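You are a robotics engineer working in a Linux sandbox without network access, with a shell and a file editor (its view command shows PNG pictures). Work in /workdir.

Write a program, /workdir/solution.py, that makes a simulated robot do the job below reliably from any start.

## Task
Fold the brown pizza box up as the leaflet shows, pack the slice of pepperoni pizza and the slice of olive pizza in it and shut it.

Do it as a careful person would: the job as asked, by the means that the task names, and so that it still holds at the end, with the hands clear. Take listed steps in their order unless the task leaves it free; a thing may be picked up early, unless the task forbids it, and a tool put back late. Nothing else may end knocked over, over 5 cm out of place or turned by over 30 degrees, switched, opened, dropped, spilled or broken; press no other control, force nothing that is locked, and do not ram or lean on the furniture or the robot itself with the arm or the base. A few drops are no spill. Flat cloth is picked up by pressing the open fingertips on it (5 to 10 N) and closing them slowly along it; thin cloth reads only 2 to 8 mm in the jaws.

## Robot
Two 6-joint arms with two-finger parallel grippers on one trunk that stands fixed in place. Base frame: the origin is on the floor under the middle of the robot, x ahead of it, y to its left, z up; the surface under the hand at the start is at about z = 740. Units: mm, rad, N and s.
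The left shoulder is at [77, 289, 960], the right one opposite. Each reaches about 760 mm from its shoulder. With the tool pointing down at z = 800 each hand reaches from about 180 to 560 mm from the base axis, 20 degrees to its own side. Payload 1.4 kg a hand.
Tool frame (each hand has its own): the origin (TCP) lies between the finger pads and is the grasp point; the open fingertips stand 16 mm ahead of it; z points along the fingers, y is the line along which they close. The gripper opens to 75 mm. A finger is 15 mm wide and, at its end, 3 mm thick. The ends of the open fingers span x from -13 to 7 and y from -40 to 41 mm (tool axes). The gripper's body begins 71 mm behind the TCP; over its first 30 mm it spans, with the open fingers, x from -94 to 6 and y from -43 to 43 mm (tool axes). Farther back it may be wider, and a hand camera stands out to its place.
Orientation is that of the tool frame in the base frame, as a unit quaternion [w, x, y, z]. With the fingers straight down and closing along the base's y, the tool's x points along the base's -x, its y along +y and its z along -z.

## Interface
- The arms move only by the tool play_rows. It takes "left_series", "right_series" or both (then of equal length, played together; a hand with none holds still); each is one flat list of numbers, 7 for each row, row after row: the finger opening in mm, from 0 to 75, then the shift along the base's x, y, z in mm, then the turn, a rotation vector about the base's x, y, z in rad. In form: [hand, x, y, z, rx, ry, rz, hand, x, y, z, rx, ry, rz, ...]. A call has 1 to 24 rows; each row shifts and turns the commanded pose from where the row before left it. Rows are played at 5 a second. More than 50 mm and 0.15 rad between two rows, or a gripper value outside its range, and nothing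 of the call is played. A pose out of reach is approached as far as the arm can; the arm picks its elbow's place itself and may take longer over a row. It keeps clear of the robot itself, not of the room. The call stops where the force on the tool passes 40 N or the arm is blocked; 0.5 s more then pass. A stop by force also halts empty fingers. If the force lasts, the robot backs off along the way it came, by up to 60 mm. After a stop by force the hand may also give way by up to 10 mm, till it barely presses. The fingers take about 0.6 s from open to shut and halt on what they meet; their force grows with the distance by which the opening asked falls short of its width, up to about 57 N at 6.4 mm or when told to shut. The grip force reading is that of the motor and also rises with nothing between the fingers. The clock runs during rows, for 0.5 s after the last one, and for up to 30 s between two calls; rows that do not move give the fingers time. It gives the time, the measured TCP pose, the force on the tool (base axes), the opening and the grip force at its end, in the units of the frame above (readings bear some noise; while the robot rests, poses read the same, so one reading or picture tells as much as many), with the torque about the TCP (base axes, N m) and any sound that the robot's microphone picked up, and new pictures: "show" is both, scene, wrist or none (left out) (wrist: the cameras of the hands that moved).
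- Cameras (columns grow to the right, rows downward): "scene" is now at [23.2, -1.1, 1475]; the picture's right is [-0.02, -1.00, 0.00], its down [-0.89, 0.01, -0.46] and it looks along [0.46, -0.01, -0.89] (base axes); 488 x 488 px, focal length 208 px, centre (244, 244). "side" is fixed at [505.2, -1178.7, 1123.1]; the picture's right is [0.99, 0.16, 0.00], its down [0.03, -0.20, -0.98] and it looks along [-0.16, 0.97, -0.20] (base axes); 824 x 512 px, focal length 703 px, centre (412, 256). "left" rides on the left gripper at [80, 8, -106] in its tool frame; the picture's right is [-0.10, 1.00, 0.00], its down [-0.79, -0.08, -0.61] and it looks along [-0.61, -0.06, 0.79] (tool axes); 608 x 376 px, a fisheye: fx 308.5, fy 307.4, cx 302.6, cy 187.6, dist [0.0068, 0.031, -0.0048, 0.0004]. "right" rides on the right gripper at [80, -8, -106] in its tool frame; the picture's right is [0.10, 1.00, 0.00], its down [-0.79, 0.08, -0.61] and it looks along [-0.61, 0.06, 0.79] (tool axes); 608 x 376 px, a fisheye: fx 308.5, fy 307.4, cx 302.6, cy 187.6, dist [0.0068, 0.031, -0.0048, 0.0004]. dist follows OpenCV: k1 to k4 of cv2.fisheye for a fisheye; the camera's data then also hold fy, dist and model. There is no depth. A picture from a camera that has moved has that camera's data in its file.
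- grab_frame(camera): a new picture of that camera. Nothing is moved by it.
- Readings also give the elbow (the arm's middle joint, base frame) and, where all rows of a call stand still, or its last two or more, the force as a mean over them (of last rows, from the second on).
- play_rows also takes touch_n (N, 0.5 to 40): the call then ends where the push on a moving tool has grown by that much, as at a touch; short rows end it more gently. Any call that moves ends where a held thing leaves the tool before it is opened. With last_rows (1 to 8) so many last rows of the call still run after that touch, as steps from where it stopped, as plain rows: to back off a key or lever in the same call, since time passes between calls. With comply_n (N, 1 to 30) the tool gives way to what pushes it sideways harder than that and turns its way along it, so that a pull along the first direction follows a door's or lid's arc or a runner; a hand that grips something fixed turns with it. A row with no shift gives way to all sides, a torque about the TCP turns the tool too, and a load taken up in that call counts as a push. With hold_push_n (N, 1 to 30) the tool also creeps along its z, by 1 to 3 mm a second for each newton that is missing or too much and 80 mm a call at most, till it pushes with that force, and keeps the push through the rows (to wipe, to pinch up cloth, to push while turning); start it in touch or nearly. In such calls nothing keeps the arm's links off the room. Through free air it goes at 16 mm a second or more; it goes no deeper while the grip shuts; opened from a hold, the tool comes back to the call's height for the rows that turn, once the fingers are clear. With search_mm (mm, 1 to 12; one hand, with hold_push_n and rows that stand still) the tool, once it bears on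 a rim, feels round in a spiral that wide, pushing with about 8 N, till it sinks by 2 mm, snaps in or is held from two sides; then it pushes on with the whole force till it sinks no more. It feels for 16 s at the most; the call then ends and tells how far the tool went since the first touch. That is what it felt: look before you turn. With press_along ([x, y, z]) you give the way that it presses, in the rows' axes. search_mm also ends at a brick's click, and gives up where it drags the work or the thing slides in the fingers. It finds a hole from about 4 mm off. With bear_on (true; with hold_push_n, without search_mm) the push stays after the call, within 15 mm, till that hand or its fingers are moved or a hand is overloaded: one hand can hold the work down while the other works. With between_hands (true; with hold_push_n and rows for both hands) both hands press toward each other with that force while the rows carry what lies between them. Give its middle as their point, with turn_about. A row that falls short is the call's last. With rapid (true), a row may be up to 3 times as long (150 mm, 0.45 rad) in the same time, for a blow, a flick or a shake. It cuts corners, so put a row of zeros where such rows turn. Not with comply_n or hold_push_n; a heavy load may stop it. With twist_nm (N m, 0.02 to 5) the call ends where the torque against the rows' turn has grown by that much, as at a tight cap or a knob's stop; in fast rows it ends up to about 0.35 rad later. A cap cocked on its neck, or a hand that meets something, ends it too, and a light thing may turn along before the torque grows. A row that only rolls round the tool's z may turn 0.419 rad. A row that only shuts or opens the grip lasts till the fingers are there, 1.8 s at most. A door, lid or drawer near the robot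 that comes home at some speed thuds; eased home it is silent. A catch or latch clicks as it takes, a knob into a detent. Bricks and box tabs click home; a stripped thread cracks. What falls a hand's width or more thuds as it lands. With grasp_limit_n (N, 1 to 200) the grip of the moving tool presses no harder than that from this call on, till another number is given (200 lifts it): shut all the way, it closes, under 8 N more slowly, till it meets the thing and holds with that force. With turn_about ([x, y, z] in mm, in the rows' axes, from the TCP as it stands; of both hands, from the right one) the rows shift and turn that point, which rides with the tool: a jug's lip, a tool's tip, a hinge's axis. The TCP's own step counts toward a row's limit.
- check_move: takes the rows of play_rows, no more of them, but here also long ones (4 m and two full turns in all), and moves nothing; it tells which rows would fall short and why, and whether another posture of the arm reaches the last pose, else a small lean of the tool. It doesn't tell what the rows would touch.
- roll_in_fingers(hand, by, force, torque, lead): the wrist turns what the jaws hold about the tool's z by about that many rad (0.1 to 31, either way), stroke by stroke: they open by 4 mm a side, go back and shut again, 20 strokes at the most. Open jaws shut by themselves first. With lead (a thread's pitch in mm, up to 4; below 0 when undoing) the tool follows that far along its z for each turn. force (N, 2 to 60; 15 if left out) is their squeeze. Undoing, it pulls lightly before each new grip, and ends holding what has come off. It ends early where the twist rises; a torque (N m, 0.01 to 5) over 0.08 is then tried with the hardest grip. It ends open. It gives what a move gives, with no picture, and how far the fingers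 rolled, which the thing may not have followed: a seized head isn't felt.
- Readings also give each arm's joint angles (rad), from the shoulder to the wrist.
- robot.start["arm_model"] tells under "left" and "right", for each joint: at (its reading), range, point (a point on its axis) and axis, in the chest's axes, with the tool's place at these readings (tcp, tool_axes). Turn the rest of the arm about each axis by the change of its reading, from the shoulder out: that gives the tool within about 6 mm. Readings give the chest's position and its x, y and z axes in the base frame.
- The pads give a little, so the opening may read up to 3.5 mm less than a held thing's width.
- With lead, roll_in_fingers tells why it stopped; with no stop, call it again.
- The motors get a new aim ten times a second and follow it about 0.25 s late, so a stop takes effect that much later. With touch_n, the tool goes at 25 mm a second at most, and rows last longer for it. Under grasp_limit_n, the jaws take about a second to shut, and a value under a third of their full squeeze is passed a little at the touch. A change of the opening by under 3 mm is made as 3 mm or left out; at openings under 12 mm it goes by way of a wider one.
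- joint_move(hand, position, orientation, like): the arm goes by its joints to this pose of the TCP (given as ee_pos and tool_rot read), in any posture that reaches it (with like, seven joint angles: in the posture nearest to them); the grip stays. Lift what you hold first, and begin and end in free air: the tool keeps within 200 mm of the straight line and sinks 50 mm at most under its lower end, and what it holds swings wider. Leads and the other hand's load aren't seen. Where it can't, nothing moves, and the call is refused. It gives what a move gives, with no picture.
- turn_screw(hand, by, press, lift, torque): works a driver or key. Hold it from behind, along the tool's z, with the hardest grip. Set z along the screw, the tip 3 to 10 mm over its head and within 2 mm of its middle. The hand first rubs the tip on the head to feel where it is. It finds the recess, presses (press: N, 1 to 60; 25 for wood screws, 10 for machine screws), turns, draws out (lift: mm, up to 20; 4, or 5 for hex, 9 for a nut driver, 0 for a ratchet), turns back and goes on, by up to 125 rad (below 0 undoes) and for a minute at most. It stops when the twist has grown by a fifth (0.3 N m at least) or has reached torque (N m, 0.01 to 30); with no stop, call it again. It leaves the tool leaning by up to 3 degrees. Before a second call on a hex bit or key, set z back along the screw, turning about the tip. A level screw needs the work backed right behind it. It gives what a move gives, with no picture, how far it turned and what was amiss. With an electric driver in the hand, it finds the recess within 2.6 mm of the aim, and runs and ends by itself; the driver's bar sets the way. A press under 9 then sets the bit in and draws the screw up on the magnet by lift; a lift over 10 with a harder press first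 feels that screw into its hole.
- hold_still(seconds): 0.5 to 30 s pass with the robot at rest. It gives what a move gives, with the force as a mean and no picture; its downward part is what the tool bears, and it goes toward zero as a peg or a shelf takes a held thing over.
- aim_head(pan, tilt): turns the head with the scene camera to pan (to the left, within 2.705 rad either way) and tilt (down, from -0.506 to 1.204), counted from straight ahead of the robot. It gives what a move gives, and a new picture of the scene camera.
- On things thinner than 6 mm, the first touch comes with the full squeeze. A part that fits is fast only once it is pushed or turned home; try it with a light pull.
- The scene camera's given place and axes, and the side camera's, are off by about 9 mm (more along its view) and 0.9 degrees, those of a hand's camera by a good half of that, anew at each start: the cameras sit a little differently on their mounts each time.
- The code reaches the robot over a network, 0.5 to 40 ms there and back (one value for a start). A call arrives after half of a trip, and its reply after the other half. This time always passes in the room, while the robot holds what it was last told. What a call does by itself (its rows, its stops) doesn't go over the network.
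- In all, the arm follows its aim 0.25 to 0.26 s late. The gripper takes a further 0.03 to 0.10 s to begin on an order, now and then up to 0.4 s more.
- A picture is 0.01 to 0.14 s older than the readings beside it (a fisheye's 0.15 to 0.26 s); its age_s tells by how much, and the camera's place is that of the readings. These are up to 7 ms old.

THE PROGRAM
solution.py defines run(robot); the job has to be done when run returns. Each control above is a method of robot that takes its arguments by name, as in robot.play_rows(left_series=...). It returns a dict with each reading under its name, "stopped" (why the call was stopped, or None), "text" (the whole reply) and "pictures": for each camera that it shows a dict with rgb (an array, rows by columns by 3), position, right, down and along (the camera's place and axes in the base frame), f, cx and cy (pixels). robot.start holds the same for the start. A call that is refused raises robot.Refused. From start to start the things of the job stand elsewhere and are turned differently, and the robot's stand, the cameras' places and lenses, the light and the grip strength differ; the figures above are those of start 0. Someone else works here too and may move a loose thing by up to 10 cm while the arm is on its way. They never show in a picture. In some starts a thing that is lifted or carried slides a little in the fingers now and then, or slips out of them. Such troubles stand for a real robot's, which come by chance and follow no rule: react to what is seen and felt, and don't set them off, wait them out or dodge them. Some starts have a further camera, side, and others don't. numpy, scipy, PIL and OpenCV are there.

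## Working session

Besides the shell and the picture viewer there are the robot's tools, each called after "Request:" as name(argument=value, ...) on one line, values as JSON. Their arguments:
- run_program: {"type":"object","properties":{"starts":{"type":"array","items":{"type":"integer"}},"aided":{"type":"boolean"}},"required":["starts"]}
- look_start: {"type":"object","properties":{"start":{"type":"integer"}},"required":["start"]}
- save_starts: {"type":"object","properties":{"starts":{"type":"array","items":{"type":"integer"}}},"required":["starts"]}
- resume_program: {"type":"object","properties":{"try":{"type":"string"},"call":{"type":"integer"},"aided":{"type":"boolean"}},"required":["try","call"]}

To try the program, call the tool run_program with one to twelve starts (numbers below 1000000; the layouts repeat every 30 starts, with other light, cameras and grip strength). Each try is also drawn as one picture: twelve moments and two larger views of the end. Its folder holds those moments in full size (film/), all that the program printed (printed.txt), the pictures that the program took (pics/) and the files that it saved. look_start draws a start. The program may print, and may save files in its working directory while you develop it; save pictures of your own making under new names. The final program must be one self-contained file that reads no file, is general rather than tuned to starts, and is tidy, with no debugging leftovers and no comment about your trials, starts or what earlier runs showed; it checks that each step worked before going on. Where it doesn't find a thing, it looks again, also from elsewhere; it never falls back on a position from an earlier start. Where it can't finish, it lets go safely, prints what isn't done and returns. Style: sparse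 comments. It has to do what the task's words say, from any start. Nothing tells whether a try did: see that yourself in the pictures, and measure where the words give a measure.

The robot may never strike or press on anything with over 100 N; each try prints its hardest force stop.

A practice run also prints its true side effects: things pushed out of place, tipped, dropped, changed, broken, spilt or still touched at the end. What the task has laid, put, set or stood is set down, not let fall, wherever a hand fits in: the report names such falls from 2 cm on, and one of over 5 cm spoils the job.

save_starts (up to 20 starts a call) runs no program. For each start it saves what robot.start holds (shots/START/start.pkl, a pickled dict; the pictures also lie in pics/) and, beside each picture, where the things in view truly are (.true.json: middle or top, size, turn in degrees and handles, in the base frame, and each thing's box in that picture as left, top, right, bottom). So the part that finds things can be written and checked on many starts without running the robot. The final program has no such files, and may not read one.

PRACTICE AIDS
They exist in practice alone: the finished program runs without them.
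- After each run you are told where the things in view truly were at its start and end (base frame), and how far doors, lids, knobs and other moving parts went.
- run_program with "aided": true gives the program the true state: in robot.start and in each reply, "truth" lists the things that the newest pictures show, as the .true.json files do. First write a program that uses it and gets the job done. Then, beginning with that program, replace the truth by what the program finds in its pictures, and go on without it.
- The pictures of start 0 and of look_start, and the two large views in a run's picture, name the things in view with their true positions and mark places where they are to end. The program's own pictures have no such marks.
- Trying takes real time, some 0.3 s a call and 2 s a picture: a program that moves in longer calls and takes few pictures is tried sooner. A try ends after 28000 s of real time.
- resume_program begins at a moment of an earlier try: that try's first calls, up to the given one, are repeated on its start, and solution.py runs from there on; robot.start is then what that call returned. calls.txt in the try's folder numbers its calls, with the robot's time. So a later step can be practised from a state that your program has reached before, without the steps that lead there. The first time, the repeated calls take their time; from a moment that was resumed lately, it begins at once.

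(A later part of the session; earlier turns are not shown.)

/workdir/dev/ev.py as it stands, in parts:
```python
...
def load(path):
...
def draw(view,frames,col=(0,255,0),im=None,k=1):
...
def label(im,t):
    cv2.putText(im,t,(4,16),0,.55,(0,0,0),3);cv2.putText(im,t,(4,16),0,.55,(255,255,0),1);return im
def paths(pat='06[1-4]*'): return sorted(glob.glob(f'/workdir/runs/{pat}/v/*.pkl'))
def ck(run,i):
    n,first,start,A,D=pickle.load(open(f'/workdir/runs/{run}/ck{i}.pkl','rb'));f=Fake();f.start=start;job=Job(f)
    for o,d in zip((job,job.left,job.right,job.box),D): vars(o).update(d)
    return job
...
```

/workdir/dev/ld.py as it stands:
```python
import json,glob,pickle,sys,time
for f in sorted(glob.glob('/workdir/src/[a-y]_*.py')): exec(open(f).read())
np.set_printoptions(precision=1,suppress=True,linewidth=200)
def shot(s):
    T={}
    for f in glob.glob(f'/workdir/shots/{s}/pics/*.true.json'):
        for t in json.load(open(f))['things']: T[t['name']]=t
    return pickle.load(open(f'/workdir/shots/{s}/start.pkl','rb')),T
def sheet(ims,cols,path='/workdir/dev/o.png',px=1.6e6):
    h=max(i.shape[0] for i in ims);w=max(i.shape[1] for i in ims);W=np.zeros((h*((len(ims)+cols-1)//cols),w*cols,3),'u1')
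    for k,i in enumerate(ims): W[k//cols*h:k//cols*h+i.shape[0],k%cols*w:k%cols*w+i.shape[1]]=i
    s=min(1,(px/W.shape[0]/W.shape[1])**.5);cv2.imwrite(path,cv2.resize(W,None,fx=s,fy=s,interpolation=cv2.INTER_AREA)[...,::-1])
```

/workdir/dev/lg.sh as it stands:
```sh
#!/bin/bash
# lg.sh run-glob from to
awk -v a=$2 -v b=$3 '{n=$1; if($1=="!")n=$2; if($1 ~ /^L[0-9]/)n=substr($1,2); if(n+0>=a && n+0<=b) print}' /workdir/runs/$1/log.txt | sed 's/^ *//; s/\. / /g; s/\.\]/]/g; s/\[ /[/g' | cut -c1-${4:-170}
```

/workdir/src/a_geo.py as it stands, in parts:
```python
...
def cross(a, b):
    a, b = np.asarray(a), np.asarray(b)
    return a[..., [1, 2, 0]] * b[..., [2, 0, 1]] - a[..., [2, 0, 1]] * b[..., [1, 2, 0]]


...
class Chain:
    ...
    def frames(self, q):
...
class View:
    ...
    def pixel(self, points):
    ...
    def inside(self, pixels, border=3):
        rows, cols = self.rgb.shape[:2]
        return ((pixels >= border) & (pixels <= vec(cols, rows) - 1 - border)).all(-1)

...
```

View /workdir/dev/o.png

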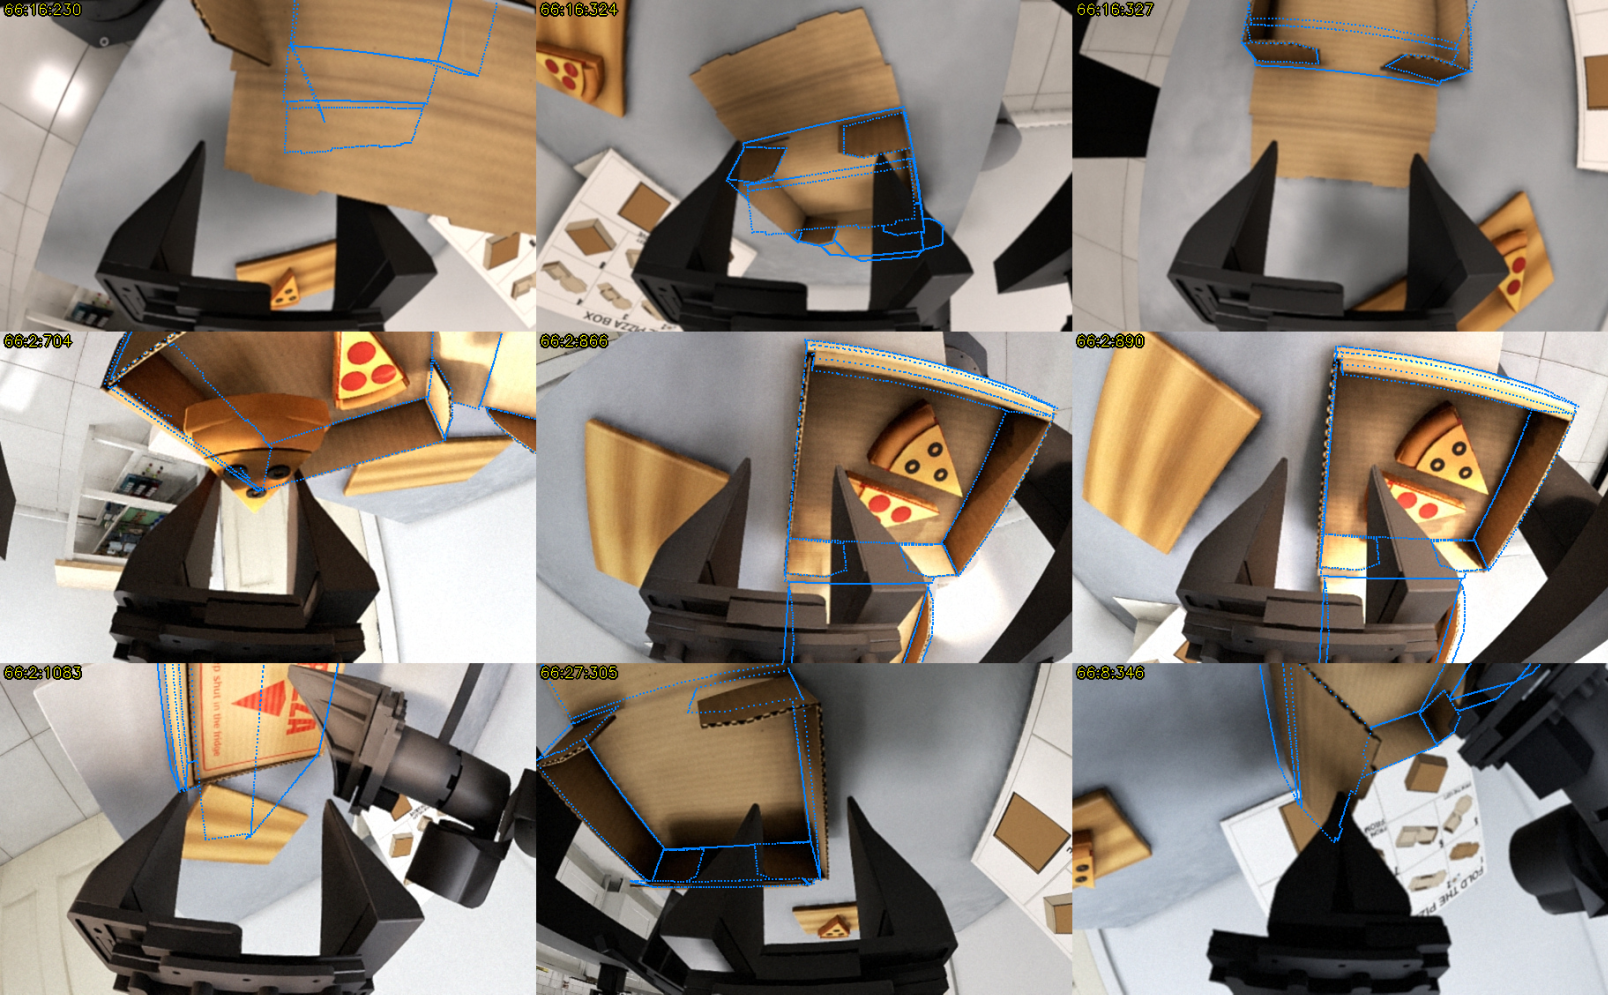

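```bash
cd /workdir && grep "plan" runs/066_start27/log.txt | sed -n '4,12p'; dev/lg.sh 066_start27 146 156 200; echo; dev/lg.sh 066_start27 271 340 210; grep "  box" runs/066_*/log.txt | cut -c10-
```

```text
  plan [329.8 104.1   5.2] r:Sweeperhea300.0,twi0.0,lea[  0 -16],cos6.0 l:Pressercos3.0 6s
  plan [331.7 108.7   4.9] r:Sweeperhea330.0,twi0.0,lea[  0 -16],cos6.0 l:Pressercos5.0 1s
  plan [356.5 118.6  14.8] r:Sweeperhea300.0,twi0.0,lea[0 0],cos3.0 l:Pressercos6.0 14s
  plan [354.8 119.3  15. ] l:Sweeperhea30.0,twi45.0,lea[0 0],cos2.0 r:Pressercos4.0 1s
  plan [404.1  91.2   3.7] l:Sweeperhea60.0,twi0.0,lea[0 0],cos3.0 r:Pressercos5.0 4s
  plan [405.1  94.2   3.8] r:Rolleroff-42.0,fli0.0,pit29.0,cos4.0 l:SideHolderalo38.0,fli180.0,lea15.0,cos0.0 1s
  plan [400.8  98.5   3.5] r:Rolleroff-22.0,fli0.0,pit36.0,cos4.0 l:SideHolderalo55.0,fli180.0,lea15.0,cos1.0 1s
  plan [405.3  99.4   3.6] r:Rolleroff-22.0,fli0.0,pit36.0,cos4.0 l:SideHolderalo55.0,fli180.0,lea15.0,cos1.0 1s
  plan [399.9  99.2   3.2] r:Rolleroff-22.0,fli0.0,pit15.0,cos0.0 l:SideHolderalo30.0,fli180.0,lea40.0,cos3.0 1s
146 pinch:1861 l[88 -35 15] lag[-1.6 -0.4 -1.4] w2.3 g29.4 F[1 -1 0] |  375 116 742 13.0 0
147 carry:1838 l[36 -38 16] lag[-2 -1 0] w2.3 g28.8 F[1 -1 0] |  328 112 742 6.0 0
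148 carry:1844 l[88 -34 80] lag[-1.2 -0.8 -2 ] w45.2 g0.1 F[-0 -0 -1] | s+=76 328 112 742 6.0 0
L149 l ok0.69 e[-2  -2.9  0.2] s-=72-4 
150 fold_ear:1939 l[-5 39 63] lag[3.3 0.2 -0.8] w0.0 g27.2 F[1 0 0] |  328 112 742 6.0 0
151 clench:1105 l[-3 38 63] lag[0.8 1.6 -0.7] w0.0 g27.2 F[1 -1 -0] |  328 112 742 6.0 0
! 152 stopped in row 8 (left hand): the force on the tool passed its limit at 40 N (the readings are from after the 
152 fold_ear:1944 l[-2 39 4] lag[2.1 1.3 -1.9] w0.0 g0.0 F[-0 -0 -1] |  328 112 742 6.0 0
! 154 FAILED stopped in row 8 (left hand): the force on the too fold_ear:1944 play:1058
155 let_go:2293 l[1 37 82] lag[-2.8 1.5 -3.1] w0.0 g0.0 F[1 1 -1] |  328 112 742 6.0 0
156 inspect:1741 l[-8 -16 132] lag[-0.5 0.9 -1.6] w75.0 g0.1 F[-0 -0 0] |  328 112 742 6.0 0

271 pinch:1848 l[-93 38 71] lag[0.6 -0 1.6] w44.7 g0.0 F[-0 0 1] |  402 99 742 5.0 0
272 pinch:1852 l[-91 37 71] lag[-1.2 0.8 1.6] w44.7 g0.1 F[0 0 1] |  402 99 742 5.0 0
L273 l ok0.67 e[-1.4 -0.5 -0.1] 
274 pinch:1855 l[-96 38 65] lag[0.1 0.4 1.3] w44.7 g0.0 F[-0 -0 1] |  402 99 742 5.0 0
275 pinch:1857 l[-93 39 7] lag[1.8 -0.8 1.4] w44.7 g0.1 F[0 -1 1] |  402 99 742 5.0 0
276 pinch:1857 l[-89 37 9] lag[-2.9 1.2 -1.9] w44.7 g0.0 F[1 -0 -1] |  402 99 742 5.0 0
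277 pinch:1857 l[-92 39 8] lag[1.7 -1.6 0.3] w44.7 g0.0 F[-0 0 0] |  402 99 742 5.0 0
278 pinch:1857 l[-93 40 8] lag[1.8 -1.6 0.3] w44.7 g0.0 F[-0 0 0] |  402 99 742 5.0 0
279 clench:1105 l[-88 37 8] lag[1.1 0.5 -0.3] w2.8 g10.4 F[-1 0 0] | s-=89 402 98 742 5.0 0
280 pinch:1861 l[-88 37 8] lag[1.1 0.5 -0.3] w2.4 g28.9 F[-1 0 0] |  402 98 742 5.0 0
281 inspect:1741 r[-4 -159 157] lag[5.4 -1.6 5.1] w75.0 g0.1 F[-4 -1 -1] |  402 98 742 5.0 0
282 inspect:1741 r[-3 -158 159] lag[4.6 -2.5 3.7] w75.0 g0.1 F[-2 -1 -1] |  402 98 742 5.0 0
L283 r ok0.66 e[0.4 -1.5 -0.3] 
284 roll_front:1977 l[-89 40 27] lag[1 -0.1 0.6] w2.4 g28.9 F[-0 -0 -1] | s-=84 402 98 753 5.0 5
285 roll_front:1978 r[-50 -218 51] lag[4.8 2.1 4.3] w0.0 g39.3 F[1 0 -2] |  401 98 753 5.0 6
286 clench:1105 r[-45 -216 54] lag[0.4 -0 0.5] w0.0 g39.8 F[1 1 -1] |  401 98 753 5.0 6
287 roll_front:1982 r[-43 -209 9] lag[0.7 2.1 0.4] w0.0 g39.1 F[-1 -0 1] |  401 98 753 5.0 6
288 roll_front:1982 r[-38 -207 10] lag[-3 -0.2 -0.4] w0.0 g39.4 F[-2 1 1] |  401 98 753 5.0 6
289 roll_front:1982 r[-44 -208 7] lag[1.6 1 1.5] w0.0 g38.7 F[0 -0 -0] |  401 98 753 5.0 6
290 roll_front:1982 r[-45 -208 7] lag[2.4 0.4 1.1] w0.0 g39.5 F[0 0 -2] |  401 98 753 5.0 6
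291 roll_front:1982 r[-42 -203 9] lag[1.6 0.2 -0.4] w0.0 g38.9 F[-1 -0 0] |  401 98 753 5.0 6
292 roll_front:1982 r[-42 -203 7] lag[0.9 0.3 0.9] w0.0 g39.0 F[-0 0 2] |  401 98 753 5.0 6
293 roll_front:1982 r[-41 -203 8] lag[0.9 0.6 1.1] w0.0 g39.3 F[-1 -1 1] |  401 98 753 5.0 6
294 roll_front:1982 r[-41 -203 7] lag[1.2 -0.1 1.3] w0.0 g39.2 F[-1 -1 1] |  401 98 753 5.0 6
295 roll_front:1984 r[-44 -190 7] lag[1.6 -1.7 -0.2] w0.0 g39.7 F[-2 -1 1] |  401 100 752 5.0 6
296 roll_front:1989 l[-94 45 7] lag[4.9 -6.2 -0.2] w2.3 g29.0 F[-1 3 27] r[-42 -89 97] lag[0 2.2 -5.5] w0.0 g39.7 F[-1 -2 1] | front=82 top=8 inner=7 s-=90 398 103 741 5.0 0
297 roll_front:1989 r[-44 -83 95] lag[1.7 -4 -3.2] w0.0 g39.3 F[-1 -3 1] | front=87 398 103 741 5.0 0
298 roll_front:1994 r[-41 -86 94] lag[1.6 -4.2 -2.8] w0.0 g39.6 F[-1 -2 1] |  398 103 741 5.0 0
L299 r ok0.69 e[0.8 2.7 0 ] front=88+0 
300 roll_front:2000 l[-91 35 7] lag[4.9 -4.7 -0.6] w2.4 g28.6 F[-2 6 27] r[-40 -77 63] lag[-1.9 -2.4 -5.5] w48.8 g2.1 F[-4 -5 8] | front=91 top=42 inner=13 fe+=108 fe-=101 398 103 741 5.0 0
301 roll_front:2003 l[-91 36 7] lag[5.1 -5.7 -0.5] w2.4 g29.1 F[-2 2 20] r[-40 -79 56] lag[-1.7 1.8 0.7] w46.2 g2.1 F[-1 -3 8] | top=49 s+=69 fe+=113 fe-=104 398 103 741 5.0 0
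302 roll_front:2005 l[-86 46 70] lag[-0 1.7 -0 ] w35.4 g0.2 F[-1 -1 -0] | top=52 fe+=115 398 103 741 5.0 0
303 pinch:1848 l[93 38 71] lag[0 -0.6 1.7] w45.4 g0.0 F[-2 1 -1] | s-=82 fe-=98 398 103 741 5.0 0
304 pinch:1850 l[90 39 71] lag[2.4 -0.8 1.8] w45.4 g0.1 F[-2 1 -0] |  398 103 741 5.0 0
L305 l NO0.04 e[0.6 2.7 0.2] top=54+6 s+=70+10 fe+=116-9 s-=82+4 BAD
306 pinch:1855 l[90 40 68] lag[0.4 -0.7 -1.5] w45.4 g0.2 F[0 -1 1] |  398 103 741 5.0 0
307 pinch:1857 l[87 39 7] lag[1.9 -0.8 0.9] w45.4 g0.1 F[-1 0 0] | top=54 398 103 741 5.0 0
308 pinch:1857 l[88 38 6] lag[0.1 -0.1 2.2] w45.4 g0.0 F[1 0 0] |  398 103 741 5.0 0
309 pinch:1857 l[85 39 6] lag[3.5 -1.5 1.4] w45.4 g0.0 F[2 -0 -0] |  398 103 741 5.0 0
310 pinch:1857 l[87 39 7] lag[0.8 -0.4 0 ] w45.4 g0.1 F[2 -0 -0] | fe+=116 398 103 741 5.0 0
311 clench:1105 l[85 36 8] lag[1.2 1.7 -0.2] w2.5 g23.7 F[2 -0 0] | top=57 s+=90 fe+=92 399 102 741 5.0 0
312 pinch:1861 l[85 36 9] lag[1.1 1.8 -0.7] w2.3 g31.4 F[2 -0 -0] |  399 102 742 5.0 0
313 roll_front:2013 l[84 36 7] lag[1.9 0.3 -0.1] w2.3 g31.4 F[-1 4 23] r[-41 -81 50] lag[-0.5 4 6.6] w46.1 g1.4 F[1 1 4] |  399 102 741 5.0 0
L314 r ok0.42 e[-0.9  1.6 -0.3] top=58+10 inner=12-6 BAD
! 315 stopped in row 24 (right hand): the held thing left the tool; the commanded pose is now the measured one
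315 roll_front:2017 r[-36 -72 33] lag[-5.9 -9.8 -19.8] w44.9 g2.1 F[-2 -2 5] | top=62 inner=57 fe+=95 s-=86 fe-=95 399 103 741 5.0 0
318 roll_front:2017 l[85 39 6] lag[1.3 -0.1 0.3] w2.4 g25.8 F[-1 4 22] r[-37 -80 22] lag[-4.8 -1.6 -9.3] w23.2 g3.9 F[-1 -6 6] | top=73 inner=86 fe+=92 fe-=92 399 103 741 5.0 0
! 319 stopped in row 6 (right hand): the held thing left the tool; the commanded pose is now the measured one
319 roll_front:2023 r[-39 -85 21] lag[-3.2 -3.5 -4.1] w18.1 g2.2 F[-2 -2 4] | top=71 inner=94 399 103 741 5.0 0
! 322 stopped in row 13 (right hand): the held thing left the tool; the commanded pose is now the measured one
322 roll_front:2023 l[86 40 8] lag[-0 -1 -1] w2.1 g50.4 F[-1 -1 3] r[-39 -87 20] lag[-3.1 -1.6 -3.5] w14.3 g3.1 F[-2 -1 2] | top=67 inner=104 fe+=90 fe-=90 399 103 741 4.0 0
325 roll_front:2023 l[84 38 6] lag[2.1 0.4 0.8] w2.1 g51.3 F[-1 4 22] r[-38 -89 21] lag[-4 0.3 -3.7] w9.1 g50.6 F[4 4 2] | inner=114 s-=88 399 103 741 4.0 0
326 roll_front:2030 r[-38 -87 21] lag[-4.1 -1.1 -4.5] w8.8 g20.0 F[0 -1 6] |  399 103 741 4.0 0
327 roll_front:2030 r[-38 -88 21] lag[-3.7 -0.6 -3.7] w9.0 g11.1 F[0 -1 6] |  399 103 741 4.0 0
328 roll_front:2030 r[-38 -88 21] lag[-3.9 -0.8 -3.8] w9.2 g5.9 F[-0 -1 6] |  399 103 741 4.0 0
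329 roll_front:2030 r[-38 -88 21] lag[-3.7 -0.6 -3.7] w9.2 g5.9 F[-0 -1 7] |  399 103 741 4.0 0
330 roll_front:2030 r[-37 -88 21] lag[-4.5 -1 -4.3] w9.2 g5.1 F[-0 -1 6] |  399 103 741 4.0 0
331 roll_front:2032 r[-70 -86 73] lag[-1.6 -3.3 -2.2] w34.9 g0.0 F[0 1 -0] | front=52 top=39 inner=65 s-=75 fe-=84 399 103 741 4.0 0
332 park:1127 r[-212 -565 231] lag[0.6 -0.8 -1.6] w34.9 g0.0 F[-0 1 -0] |  399 102 741 4.0 0
333 roll_front:2035 l[86 54 69] lag[-0 1.3 1 ] w35.1 g0.0 F[1 1 -0] | s+=76 399 103 742 4.0 0
334 inspect:1741 l[8 -25 128] lag[1.6 2.1 1.8] w75.0 g0.0 F[-1 -0 -1] |  399 103 742 4.0 0
335 inspect:1741 l[8 -24 130] lag[1.7 1.1 0.2] w75.0 g0.0 F[0 -1 -0] |  399 103 742 4.0 0
L336 l NO-0.38 e[-1.1  1.4  0.3] front=52+38 top=39+51 inner=65+25 s+=76+14 s-=75+15 fe-=84+6 BAD
337 inspect:1741 l[-59 -13 98] lag[2.2 2.9 13.2] w75.0 g0.1 F[2 -1 -2] |  399 103 742 4.0 0
338 inspect:1741 l[-59 -9 108] lag[1.9 -0.9 3.3] w75.0 g0.0 F[1 -1 -0] |  399 103 742 4.0 0
339 inspect:1741 l[-56 -11 111] lag[-0.6 0.8 0.5] w75.0 g0.0 F[1 -1 -0] |  399 103 742 4.0 0
L340 l ok0.57 e[-1.7  0.9  0.3] front=52-20 top=39+50 inner=65+25 fe+=90-43 s-=75+18 fe-=84+11 BAD
start0/log.txt:  box [299.3 136.   29.5] board [ 380.8 -210.6  147.8] leaflet [685.  191.8 843.2] edge 60.0 [-1.  0.  0.]
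start16/log.txt:  box [443.4 263.3  44.3] board [ 601.6 -105.9  134.8] leaflet [830.8 303.6 843.2] edge 163.0 [-1.   0.2  0. ]
start2/log.txt:  box [462.9 189.8   0.7] board [ 618.8 -186.2  134.3] leaflet [832.9 318.2 843.2] edge 337.0 [-1.   0.2  0. ]
start26/log.txt:  box [376.2 134.3  -3.4] board [ 464.2 -188.5   64.2] leaflet [738.5 173.3 843.2] edge 246.0 [-1.   0.2  0. ]
start27/log.txt:  box [379.  111.1  12.5] board [ 592.9 -216.8   98.7] leaflet [803.1 212.7 843.2] edge 165.0 [-1.  0.  0.]
start8/log.txt:  box [288.2 258.5  11.6] board [ 437.1 -121.   165. ] leaflet [703.5 258.1 843.2] edge 40.0 [-1.   0.1  0. ]
```

```bash
cd /workdir && sed -n 316,331p src/g_job.py; for r in runs/066_start{0,2,8,26} runs/064_start{22,15,21,29}; do echo == $r; awk '/^STEP 7/{f=1} /^STEP 8/{f=0} f' $r/log.txt | grep "plan\|top=\|inner=" | grep -v "  L" | sed 's/ l\[[^r|]*\([r|]\)/ \1/; s/ [0-9]* -\?[0-9]* 7[45][0-9] -\?[0-9.]* [0-9]*$//; s/^ *//; s/roll_front:[0-9]* //; s/\. / /g; s/\.\]/]/g; s/ g[0-9.]* / /; s/\[ /[/g' | cut -c1-125 | head -14; done
```

```text
        for hinge, angle in zip(("front", "top", "inner", *FRONT_EARS), (89, 9, 6, 90, 90)):
            self.box.expect(hinge, angle, 3)
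        self.box.x[:2] -= 0.6 * holder.lag()[:2]
        self.box.loosen(4)
        if self.glance(arm, "front", held=True) and self.box.angle("front") < 70:
            raise Failed("the front wall stayed down")
        self.move(arm, way.rolling(10, 7, 33, -32, 3.5, 48), rows=8)
        holder.line(push=spin @ vec(0, -3, -20), rows=8)
        for top in (15, 25, 35, 45):
            self.move(arm, way.rolling(top, 13, 32, -38, 5, 48), rows=3)
        self.play(grasp_limit_n=25)
        self.move(arm, way.rolling(46, 16, 32, -38, (0, 0, -7)), rows=4)
        holder.line(push=-10 * Z, rows=4)
        self.play()
        holder.withdraw(65, 35)
        self.play()
== runs/066_start0
plan [393.2 214.2  -3.2] r:Rolleroff-42.0,fli0.0,pit22.0,cos3.0 l:SideHolderalo38.0,fli180.0,lea33.0,cos2.0 6s
447 r[-41 -87 96] lag[-0.6 0.7 -5 ] w0.0 F[-1 -3 1] | front=81 top=16 inner=7 fe+=87 s-=92
451 r[-40 -76 68] lag[-1.8 -3.3 -11 ] w47.5 F[-3 -9 10] | front=92 top=37 inner=13 fe+=97 fe-=113
453 | top=40 fe-=113
464 clench:1105 | top=59 s+=90 fe+=90 s-=81 fe-=103
468 r[-42 -65 37] lag[0.1 -16 -25.1] w46.8 F[-2 -10 10] | top=75 inner=28 fe+=108 s-=90 fe-=108
469 r[-40 -73 25] lag[-1.8 -8.4 -12.2] w28.3 F[-1 -0 4] | top=90 inner=55 fe+=90 fe-=92
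472 r[-40 -75 22] lag[-2.4 -6.5 -10.1] w22.9 F[-1 -1 2] | top=98 inner=59
476 r[-39 -83 21] lag[-2.7 -6 -5.2] w10.3 F[3 6 1] | front=90 top=69 inner=110 s-=88
477 r[-40 -84 20] lag[-2 -4.5 -3.5] w9.4 F[-1 -1 6] | top=73 inner=107
478 r[-40 -84 20] lag[-2.3 -4.6 -3.9] w9.5 F[-1 -2 6] | top=77 inner=103
481 r[-40 -84 19] lag[-2.3 -4.7 -3 ] w9.7 F[-0 -1 5] | top=79 inner=101
== runs/066_start2
plan [428  145    0.2] r:Rolleroff-42.0,fli0.0,pit29.0,cos4.0 l:SideHolderalo30.0,fli180.0,lea15.0,cos0.0 1s
382 r[-39 -87 100] lag[-3.4 -0.3 -8.5] w0.0 F[-0 -4 1] | front=85 top=8 inner=7 s-=90
386 r[-41 -76 62] lag[-0.9 -3.1 -4.8] w48.6 F[-2 -5 6] | front=91 top=44 inner=13 s+=66 fe+=110 fe-=103
387 r[-41 -79 56] lag[-1.3 1.8 0.5] w46.2 F[-2 -3 8] | top=50 s+=68 fe+=115 fe-=107
388 | top=52
390 pinch:1850 | top=54
401 clench:1105 | top=58 s+=90 fe+=91
403 r[-46 -77 51] lag[-1.2 2.9 5.3] w45.9 F[1 -0 5] | top=59
405 r[-43 -70 34] lag[1.1 -11.3 -20.9] w45.1 F[-2 -2 4] | top=67 inner=49 fe+=96 s-=87 fe-=96
408 r[-42 -74 24] lag[0.2 -7 -10.7] w33.8 F[-1 -2 4] | top=85 inner=55 fe+=91 fe-=93
411 r[-42 -78 17] lag[0.2 -3.1 -3.7] w24.6 F[-1 -8 5] | top=94 inner=64 s-=90
412 r[-42 -82 18] lag[-0.3 -6.9 -0.9] w18.4 F[-0 -1 4] | top=77 inner=89 s-=88
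415 r[-42 -85 17] lag[-0.2 -3.7 -0.5] w13.0 F[-1 -2 4] | top=70 inner=103 fe-=90
418 r[-41 -87 17] lag[-0.9 -1.9 -0.5] w9.2 F[-1 0 5] | top=70 inner=110
== runs/066_start8
plan [413.1 237    0.1] r:Rolleroff-22.0,fli0.0,pit36.0,cos4.0 l:SideHolderalo38.0,fli180.0,lea15.0,cos0.0 8s
343 r[-19 -88 99] lag[-2.8 -0.1 -10 ] w0.0 F[-0 -2 2] | front=83 top=8 inner=7 s-=90
347 r[-22 -75 62] lag[0.3 -5.3 -4.5] w48.1 F[-1 -3 6] | front=91 top=39 inner=14 fe+=98 fe-=95
348 r[-24 -76 52] lag[2.5 -1.3 4.2] w45.8 F[0 0 7] | top=51 s+=80 fe+=101 fe-=93
349 | top=53 s-=87
350 pinch:1848 | front=88 top=58
353 pinch:1855 | top=60 fe+=99
355 pinch:1857 | front=86 top=62
356 pinch:1857 | inner=12
358 pinch:1857 | top=64 s+=81
360 clench:1105 | front=83 top=70 s+=90 fe+=89 fe-=89
362 r[-29 -86 46] lag[2.6 3.8 10.2] w45.6 F[1 1 5] | top=72
364 r[-26 -69 32] lag[4.2 -12 -17.9] w46.0 F[-4 -9 8] | front=91 top=88 inner=26 fe+=96 s-=90 fe-=96
365 r[-25 -73 29] lag[2.7 -8.3 -15.4] w40.4 F[-3 -2 5] | top=97 fe+=93 fe-=93
== runs/066_start26
plan [423.6 199.2  -0.6] r:Rolleroff-42.0,fli0.0,pit29.0,cos4.0 l:SideHolderalo55.0,fli180.0,lea15.0,cos1.0 5s
338 r[-40 -86 99] lag[-1.8 -1.1 -7.5] w0.0 F[-0 -3 0] | front=86 top=8 inner=7 s+=73 fe+=88 s-=91
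342 r[-41 -77 62] lag[-0.7 -2.7 -4.6] w48.6 F[-2 -5 7] | top=44 inner=13 fe+=105 fe-=104
343 r[-43 -78 54] lag[0.6 1.3 2 ] w46.0 F[-0 -1 8] | top=52 s+=76 fe+=108
344 | top=56 fe+=110 s-=84 fe-=97
345 pinch:1848 | top=58
350 pinch:1855 | top=60
356 clench:1105 | front=87 top=70 s+=90 fe+=89 fe-=94
357 pinch:1861 | front=84 top=77 s-=86 fe-=90
358 r[-44 -82 43] lag[2 7.5 13.4] w46.0 F[2 0 5] | top=80 fe-=89
360 r[-44 -71 28] lag[1.6 -10.4 -15.3] w49.0 F[-1 -3 5] | front=90 top=96 inner=16 s-=90 fe-=94
363 r[-44 -74 23] lag[1.6 -7.8 -10.2] w39.1 F[-1 -2 6] | top=98 inner=33 fe-=91
366 r[-43 -76 21] lag[1.1 -5.6 -8.3] w33.4 F[-2 -0 4] | inner=43
369 r[-43 -78 19] lag[1.4 -3.6 -6.3] w28.9 F[-2 1 4] | inner=52
== runs/064_start22
plan [405.5  73.8  -1.1] r:Rolleroff-22.0,fli0.0,pit15.0,cos0.0 l:SideHolderalo30.0,fli180.0,lea40.0,cos3.0 0s
310 r[-21 -89 92] lag[-1 2.1 -4.3] w0.0 F[-0 -2 1] | front=85 top=8 inner=6 s-=91 fe-=89
314 r[-22 -81 53] lag[-0 2.8 3.4] w48.5 F[-2 -5 4] | front=91 top=49 inner=13 fe+=103 fe-=106
315 r[-21 -81 48] lag[-0.6 4.6 7.5] w45.6 F[-1 -2 6] | top=58 s+=80 fe+=106 fe-=104
316 | top=61 fe-=99
318 pinch:1635 | top=63
326 clench:955 | top=68 s+=90 fe+=90
327 pinch:1644 | front=90 inner=11
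328 r[-20 -80 44] lag[-1.2 5.6 11 ] w45.6 F[-1 -1 4] | top=70
330 r[-21 -72 28] lag[-0.6 -9.9 -16.8] w45.4 F[-1 -1 4] | top=92 inner=25 fe+=95 s-=91
333 r[-21 -76 21] lag[-0.8 -5.4 -9.2] w34.3 F[-1 0 2] | top=98 inner=40 fe+=93 fe-=92
336 r[-21 -79 18] lag[-0.8 -2.9 -6.6] w28.8 F[-1 -1 1] | inner=50 fe+=91 fe-=90
339 r[-21 -80 17] lag[-0.7 -1.3 -5.1] w24.7 F[-1 -7 6] | inner=58
340 r[-21 -90 17] lag[-0.5 1.2 -1 ] w9.1 F[4 5 1] | top=71 inner=109 s-=88
== runs/064_start15
plan [361  282.5  18 ] r:Rolleroff-42.0,fli0.0,pit29.0,cos4.0 l:SideHolderalo45.0,fli180.0,lea15.0,cos0.0 2s
355 r[-42 -88 96] lag[0.5 1.2 -4.4] w0.0 F[-1 -3 1] | front=82 top=8 inner=7 s-=91
359 r[-44 -80 55] lag[1.8 0.2 2.1] w47.7 F[-2 -4 5] | front=91 top=46 inner=13 fe+=104 fe-=105
360 r[-44 -78 50] lag[1.6 1.1 5.8] w45.1 F[-0 -0 7] | top=55 s+=77 fe+=108 fe-=101
361 | top=57 s-=85 fe-=96
366 pinch:1640 | top=59
370 clench:955 | front=88 top=69 s+=90 fe+=90
372 r[-43 -81 43] lag[3 3.5 13.2] w45.0 F[0 1 4] | top=73 fe-=94
374 r[-44 -72 30] lag[2.1 -9.6 -17.3] w45.8 F[-3 -2 6] | front=91 top=90 inner=25 fe+=96 s-=91 fe-=96
377 r[-45 -78 23] lag[3.3 -3.4 -9.7] w28.6 F[-2 -1 4] | top=98 inner=48 fe+=92 fe-=92
380 r[-46 -79 21] lag[3.8 -2 -8.2] w23.8 F[-4 -6 6] | inner=58 fe+=91
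381 r[-44 -87 23] lag[2 -1.5 -5.9] w9.4 F[4 4 2] | top=69 inner=111 s-=88 fe-=90
382 r[-45 -89 20] lag[2.9 0.5 -3.5] w9.0 F[-2 -2 7] | top=73 inner=107
383 r[-45 -89 20] lag[3 0.6 -2.9] w9.4 F[-2 -1 6] | top=77 inner=104
== runs/064_start21
plan [411.6 286.4  31.8] r:Rolleroff-42.0,fli0.0,pit36.0,cos6.0 l:SideHolderalo45.0,fli180.0,lea15.0,cos0.0 4s
353 r[-42 -88 96] lag[0.4 1.2 -4.5] w0.0 F[-4 -2 0] | front=82 top=8 inner=7 s-=91
357 r[-42 -74 60] lag[0.1 -6.2 -1.9] w48.3 F[-2 -3 4] | front=91 top=43 inner=14 fe+=100 fe-=98
358 r[-43 -75 51] lag[1.2 -2.3 6.1] w45.8 F[-0 1 5] | top=56 s+=79 fe+=105 fe-=95
359 | top=58 s-=86
363 pinch:1638 | top=59
367 pinch:1640 | top=61
368 clench:955 | front=87 top=72 inner=12 s+=90 fe+=96 fe-=92
369 pinch:1644 | top=75
370 r[-41 -81 42] lag[2.5 2.1 15 ] w45.6 F[0 1 4] | front=85 top=77
372 r[-46 -68 31] lag[3.9 -13.5 -17.4] w49.0 F[-3 -2 5] | front=90 top=90 inner=21 s-=89
375 r[-46 -70 26] lag[3.7 -11.3 -12.3] w39.5 F[-2 -2 4] | top=98 inner=31 fe+=93
378 r[-46 -73 24] lag[3.7 -8.5 -10.3] w33.6 F[-3 -1 4] | inner=42
381 r[-45 -75 22] lag[3.4 -6 -8.8] w29.3 F[-2 -2 4] | inner=49
== runs/064_start29
plan [386.9 210.6  -1.8] r:Rolleroff-22.0,fli0.0,pit22.0,cos1.0 l:SideHolderalo55.0,fli180.0,lea33.0,cos2.0 0s
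307 r[-22 -88 92] lag[-0.5 1.1 -4.3] w0.0 F[-1 -3 1] | front=85 top=8 inner=7 s-=90 be-=71
311 r[-23 -75 60] lag[0.9 -4.4 -3.7] w48.2 F[-2 -4 6] | top=45 inner=14 fe+=101 fe-=95
312 r[-22 -77 52] lag[0.2 0.2 3.9] w45.6 F[-0 -0 7] | top=56 s+=80 fe+=105
313 | top=60 s-=88 fe-=90
314 pinch:1634 | top=61
319 pinch:1638 | top=63
322 clench:955 | front=83 top=83 inner=12 s+=90 fe+=90 be+=84
326 r[-23 -69 32] lag[0.7 -12.3 -19.5] w51.5 F[1 0 1] | front=91 top=91 inner=16 fe+=95 s-=91 fe-=96
329 r[-22 -70 28] lag[0.2 -11 -15.4] w44.5 F[-2 -3 5] | top=98 inner=21
332 r[-22 -72 25] lag[-0.3 -9.5 -12.9] w40.0 F[-1 -1 5] | inner=30 fe-=90
335 r[-22 -75 21] lag[-0.1 -6.8 -8.7] w32.8 F[0 -0 3] | inner=45 be+=81
338 r[-22 -77 20] lag[-0.1 -4.6 -7.1] w28.3 F[-1 -2 4] | inner=52
341 r[-22 -78 18] lag[0.1 -3.1 -5.2] w24.4 F[-2 -8 5] | inner=59 be+=79
```

```bash
cd /workdir && rm -f dev/o.png; python3 - <<'E'
import sys;sys.path.insert(0,'dev')
from ev import *
ims=[]
for s in (16,2,26,27,8,0):
    run=f'066_start{s}';j=ck(run,1);p=[p for p in paths(run) if os.path.exists(p[:-4]+'_scene.jpg')][1];job,v,rec=load(p)
    im=draw(v,j.box.frames());e,n=j.edge
    for u in v.pixel(e+np.linspace(-600,600,80)[:,None]*cross(Z,n)):
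        if v.inside(u,0): cv2.circle(im,tuple(map(int,u)),1,(255,0,0),-1)
    ims.append(label(im,str(s)))
sheet(ims,3,px=1.3e6)
E
```

```text
(no output)
```

View /workdir/dev/o.png

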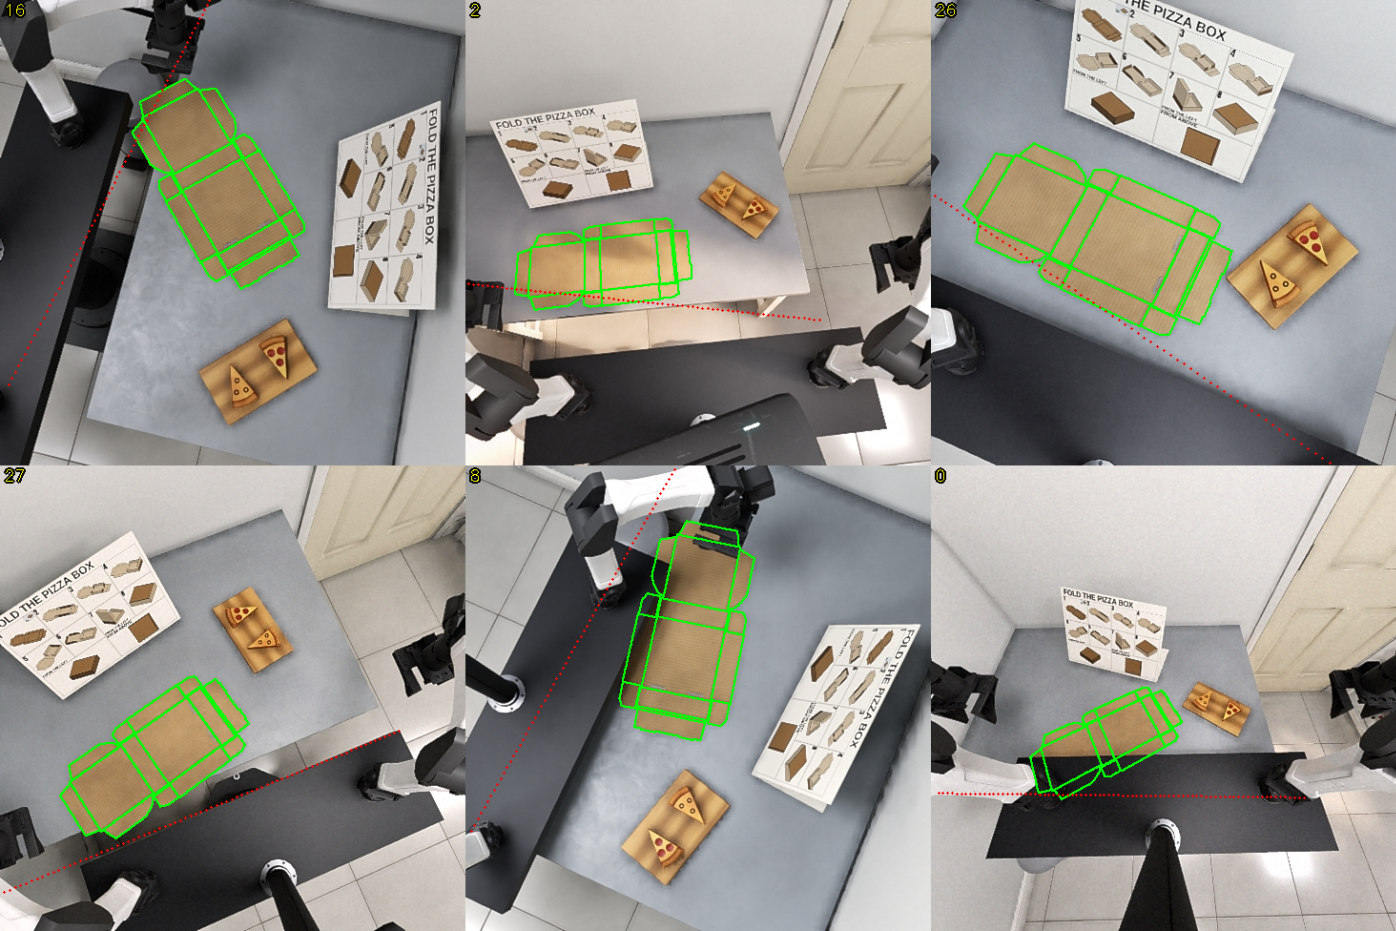

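```bash
cd /workdir && cat dev/sv.py | cut -c1-250; sed -n '/^class View/,/^def /p' src/a_geo.py; sed -n '/^def make_panels\|^def blank/,$p' src/a_geo.py | head -60
```

```text
"""Check the scene finders on saved starts."""
exec(open('/workdir/dev/ev.py').read())
from multiprocessing import Pool
def one(n):
    s,T=shot(n);f=Fake();f.start=s;j=Job(f);f.pic=s['pictures']['scene'];v=j.picture('scene');t0=time.time()
    p,m=find_box(v,j.box.folds);b=T['brown pizza box'];k=vec(1,1,57.3);j.box.x[:3]=p;j.box.update(v,p)
    o=f"{n} box{m:.2f} {norm(p[:2]-b['centre'][:2]):.0f} {deg(wrap(p[2]-rad(b['yaw']))):.0f} d{apart(find_box(v,j.box.folds)[0],j.box.place):.0f}"
    p,m=find_board(v,j.box.frames());b=T.get('wooden serving board');o+=f" | board{m:.2f}"+(f" {norm(p[:2]-b['centre'][:2]):.0f}" if b else '')
    p,m=find_leaflet([v]);w=W[n%30]['leaflet'];o+=f" | leaf{m:.2f} {apart(p,w):.0f} known{find_leaflet([v],w)[1]:.2f}"
    e=find_table_edge([v],vec(*j.box.place[:2],TABLE),-X,j.box.place[0]-min((p + PANELS[name][3] @ r.T)[:, 0].min() for name, (p, r) in j.box.frames().items())-10)
    return o+f" | edge {e[0][0]:.0f} {W[n%30]['edges'][0][0][0]:.0f}"
W=pickle.load(open('/workdir/dev/worlds2.pkl','rb'))
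with Pool(2) as pool: print(*pool.map(one,map(int,sys.argv[1:])),sep='\n')
class View:
    """One picture with its lens and its camera's pose."""

    def __init__(self, picture, name):
        self.name, self.rgb = name, np.asarray(picture["rgb"])
        self.p = vec(*picture["position"])
        axes = np.array([picture["right"], picture["down"], picture["along"]], float)
        self.r = Rotation.from_matrix(axes.T).as_matrix()
        self.given = self.p, self.r
        self.focal = vec(picture["f"], picture.get("fy", picture["f"]))
        self.centre = vec(picture["cx"], picture["cy"]) - 0.5
        self.fisheye = picture.get("model") == "fisheye"
        self.dist = np.r_[np.ravel(picture.get("dist", [])), np.zeros(5)]
        self.smooth = cv2.GaussianBlur(self.rgb.astype("f4"), (0, 0), 0.7)
        self.warmth, self.light = self.smooth[..., 0] - self.smooth[..., 2], self.smooth.mean(2)
        self.free = np.ones(self.rgb.shape[:2], "u1")

    @cached_property
    def brown(self):
        """1 for card and wood, -1 for other things, 0 where it is too dark to tell."""
        red, blue = self.smooth[..., 0], self.smooth[..., 2]
        warm = self.warmth / (red + blue + 10)
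        plain = min(np.percentile(warm[red >= min(60, red.max())], 12), 0.12)
        brown = np.clip((warm - plain - np.interp(red, [235, 255], [0.15, 0.1])) / 0.06, -1, 1)
        return np.where((red > 60) | (brown > 0.9), brown, 0) * self.free

    def bend(self, angle):
        return angle * np.polyval([*self.dist[3::-1], 1], angle * angle)

    def pixel(self, points):
        c = (points - self.p) @ self.r
        if self.fisheye:
            radius = np.hypot(c[..., 0], c[..., 1]) + 1e-9
            flat = c[..., :2] * (self.bend(np.arctan2(radius, c[..., 2])) / radius)[..., None]
        else:
            flat = c[..., :2] / np.maximum(c[..., 2:], 1e-3)
        return flat * self.focal + self.centre

    def ray(self, pixels):
        flat = (np.asarray(pixels, float) - self.centre) / self.focal
        radius = norm(flat, axis=-1, keepdims=True) + 1e-9
        angles = np.linspace(0, 1.6, 400)
        angle = np.interp(radius, self.bend(angles), angles) if self.fisheye else np.arctan(radius)
        return np.concatenate([flat / radius * np.sin(angle), np.cos(angle)], -1) @ self.r.T

    def ground(self, pixels, height):
        ray = self.ray(pixels)
        return self.p + ray * (height - self.p[2]) / np.minimum(ray[..., 2:], -1e-3)

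    def inside(self, pixels, border=3):
        rows, cols = self.rgb.shape[:2]
        return ((pixels >= border) & (pixels <= vec(cols, rows) - 1 - border)).all(-1)

    def pick(self, image, points, outside=0.0):
        pixels = self.pixel(points)
        inside = self.inside(pixels, 0)
        index = np.round(pixels * inside[..., None]).astype(int)
        return np.where(inside, image[index[..., 1], index[..., 0]], outside)

    def paint(self, image, points, value):
        if ((points - self.p) @ self.r[:, 2]).min() > 0:
            cv2.fillConvexPoly(image, cv2.convexHull(np.int32(self.pixel(points) + 0.5)), value)


def mirrored(half):
```

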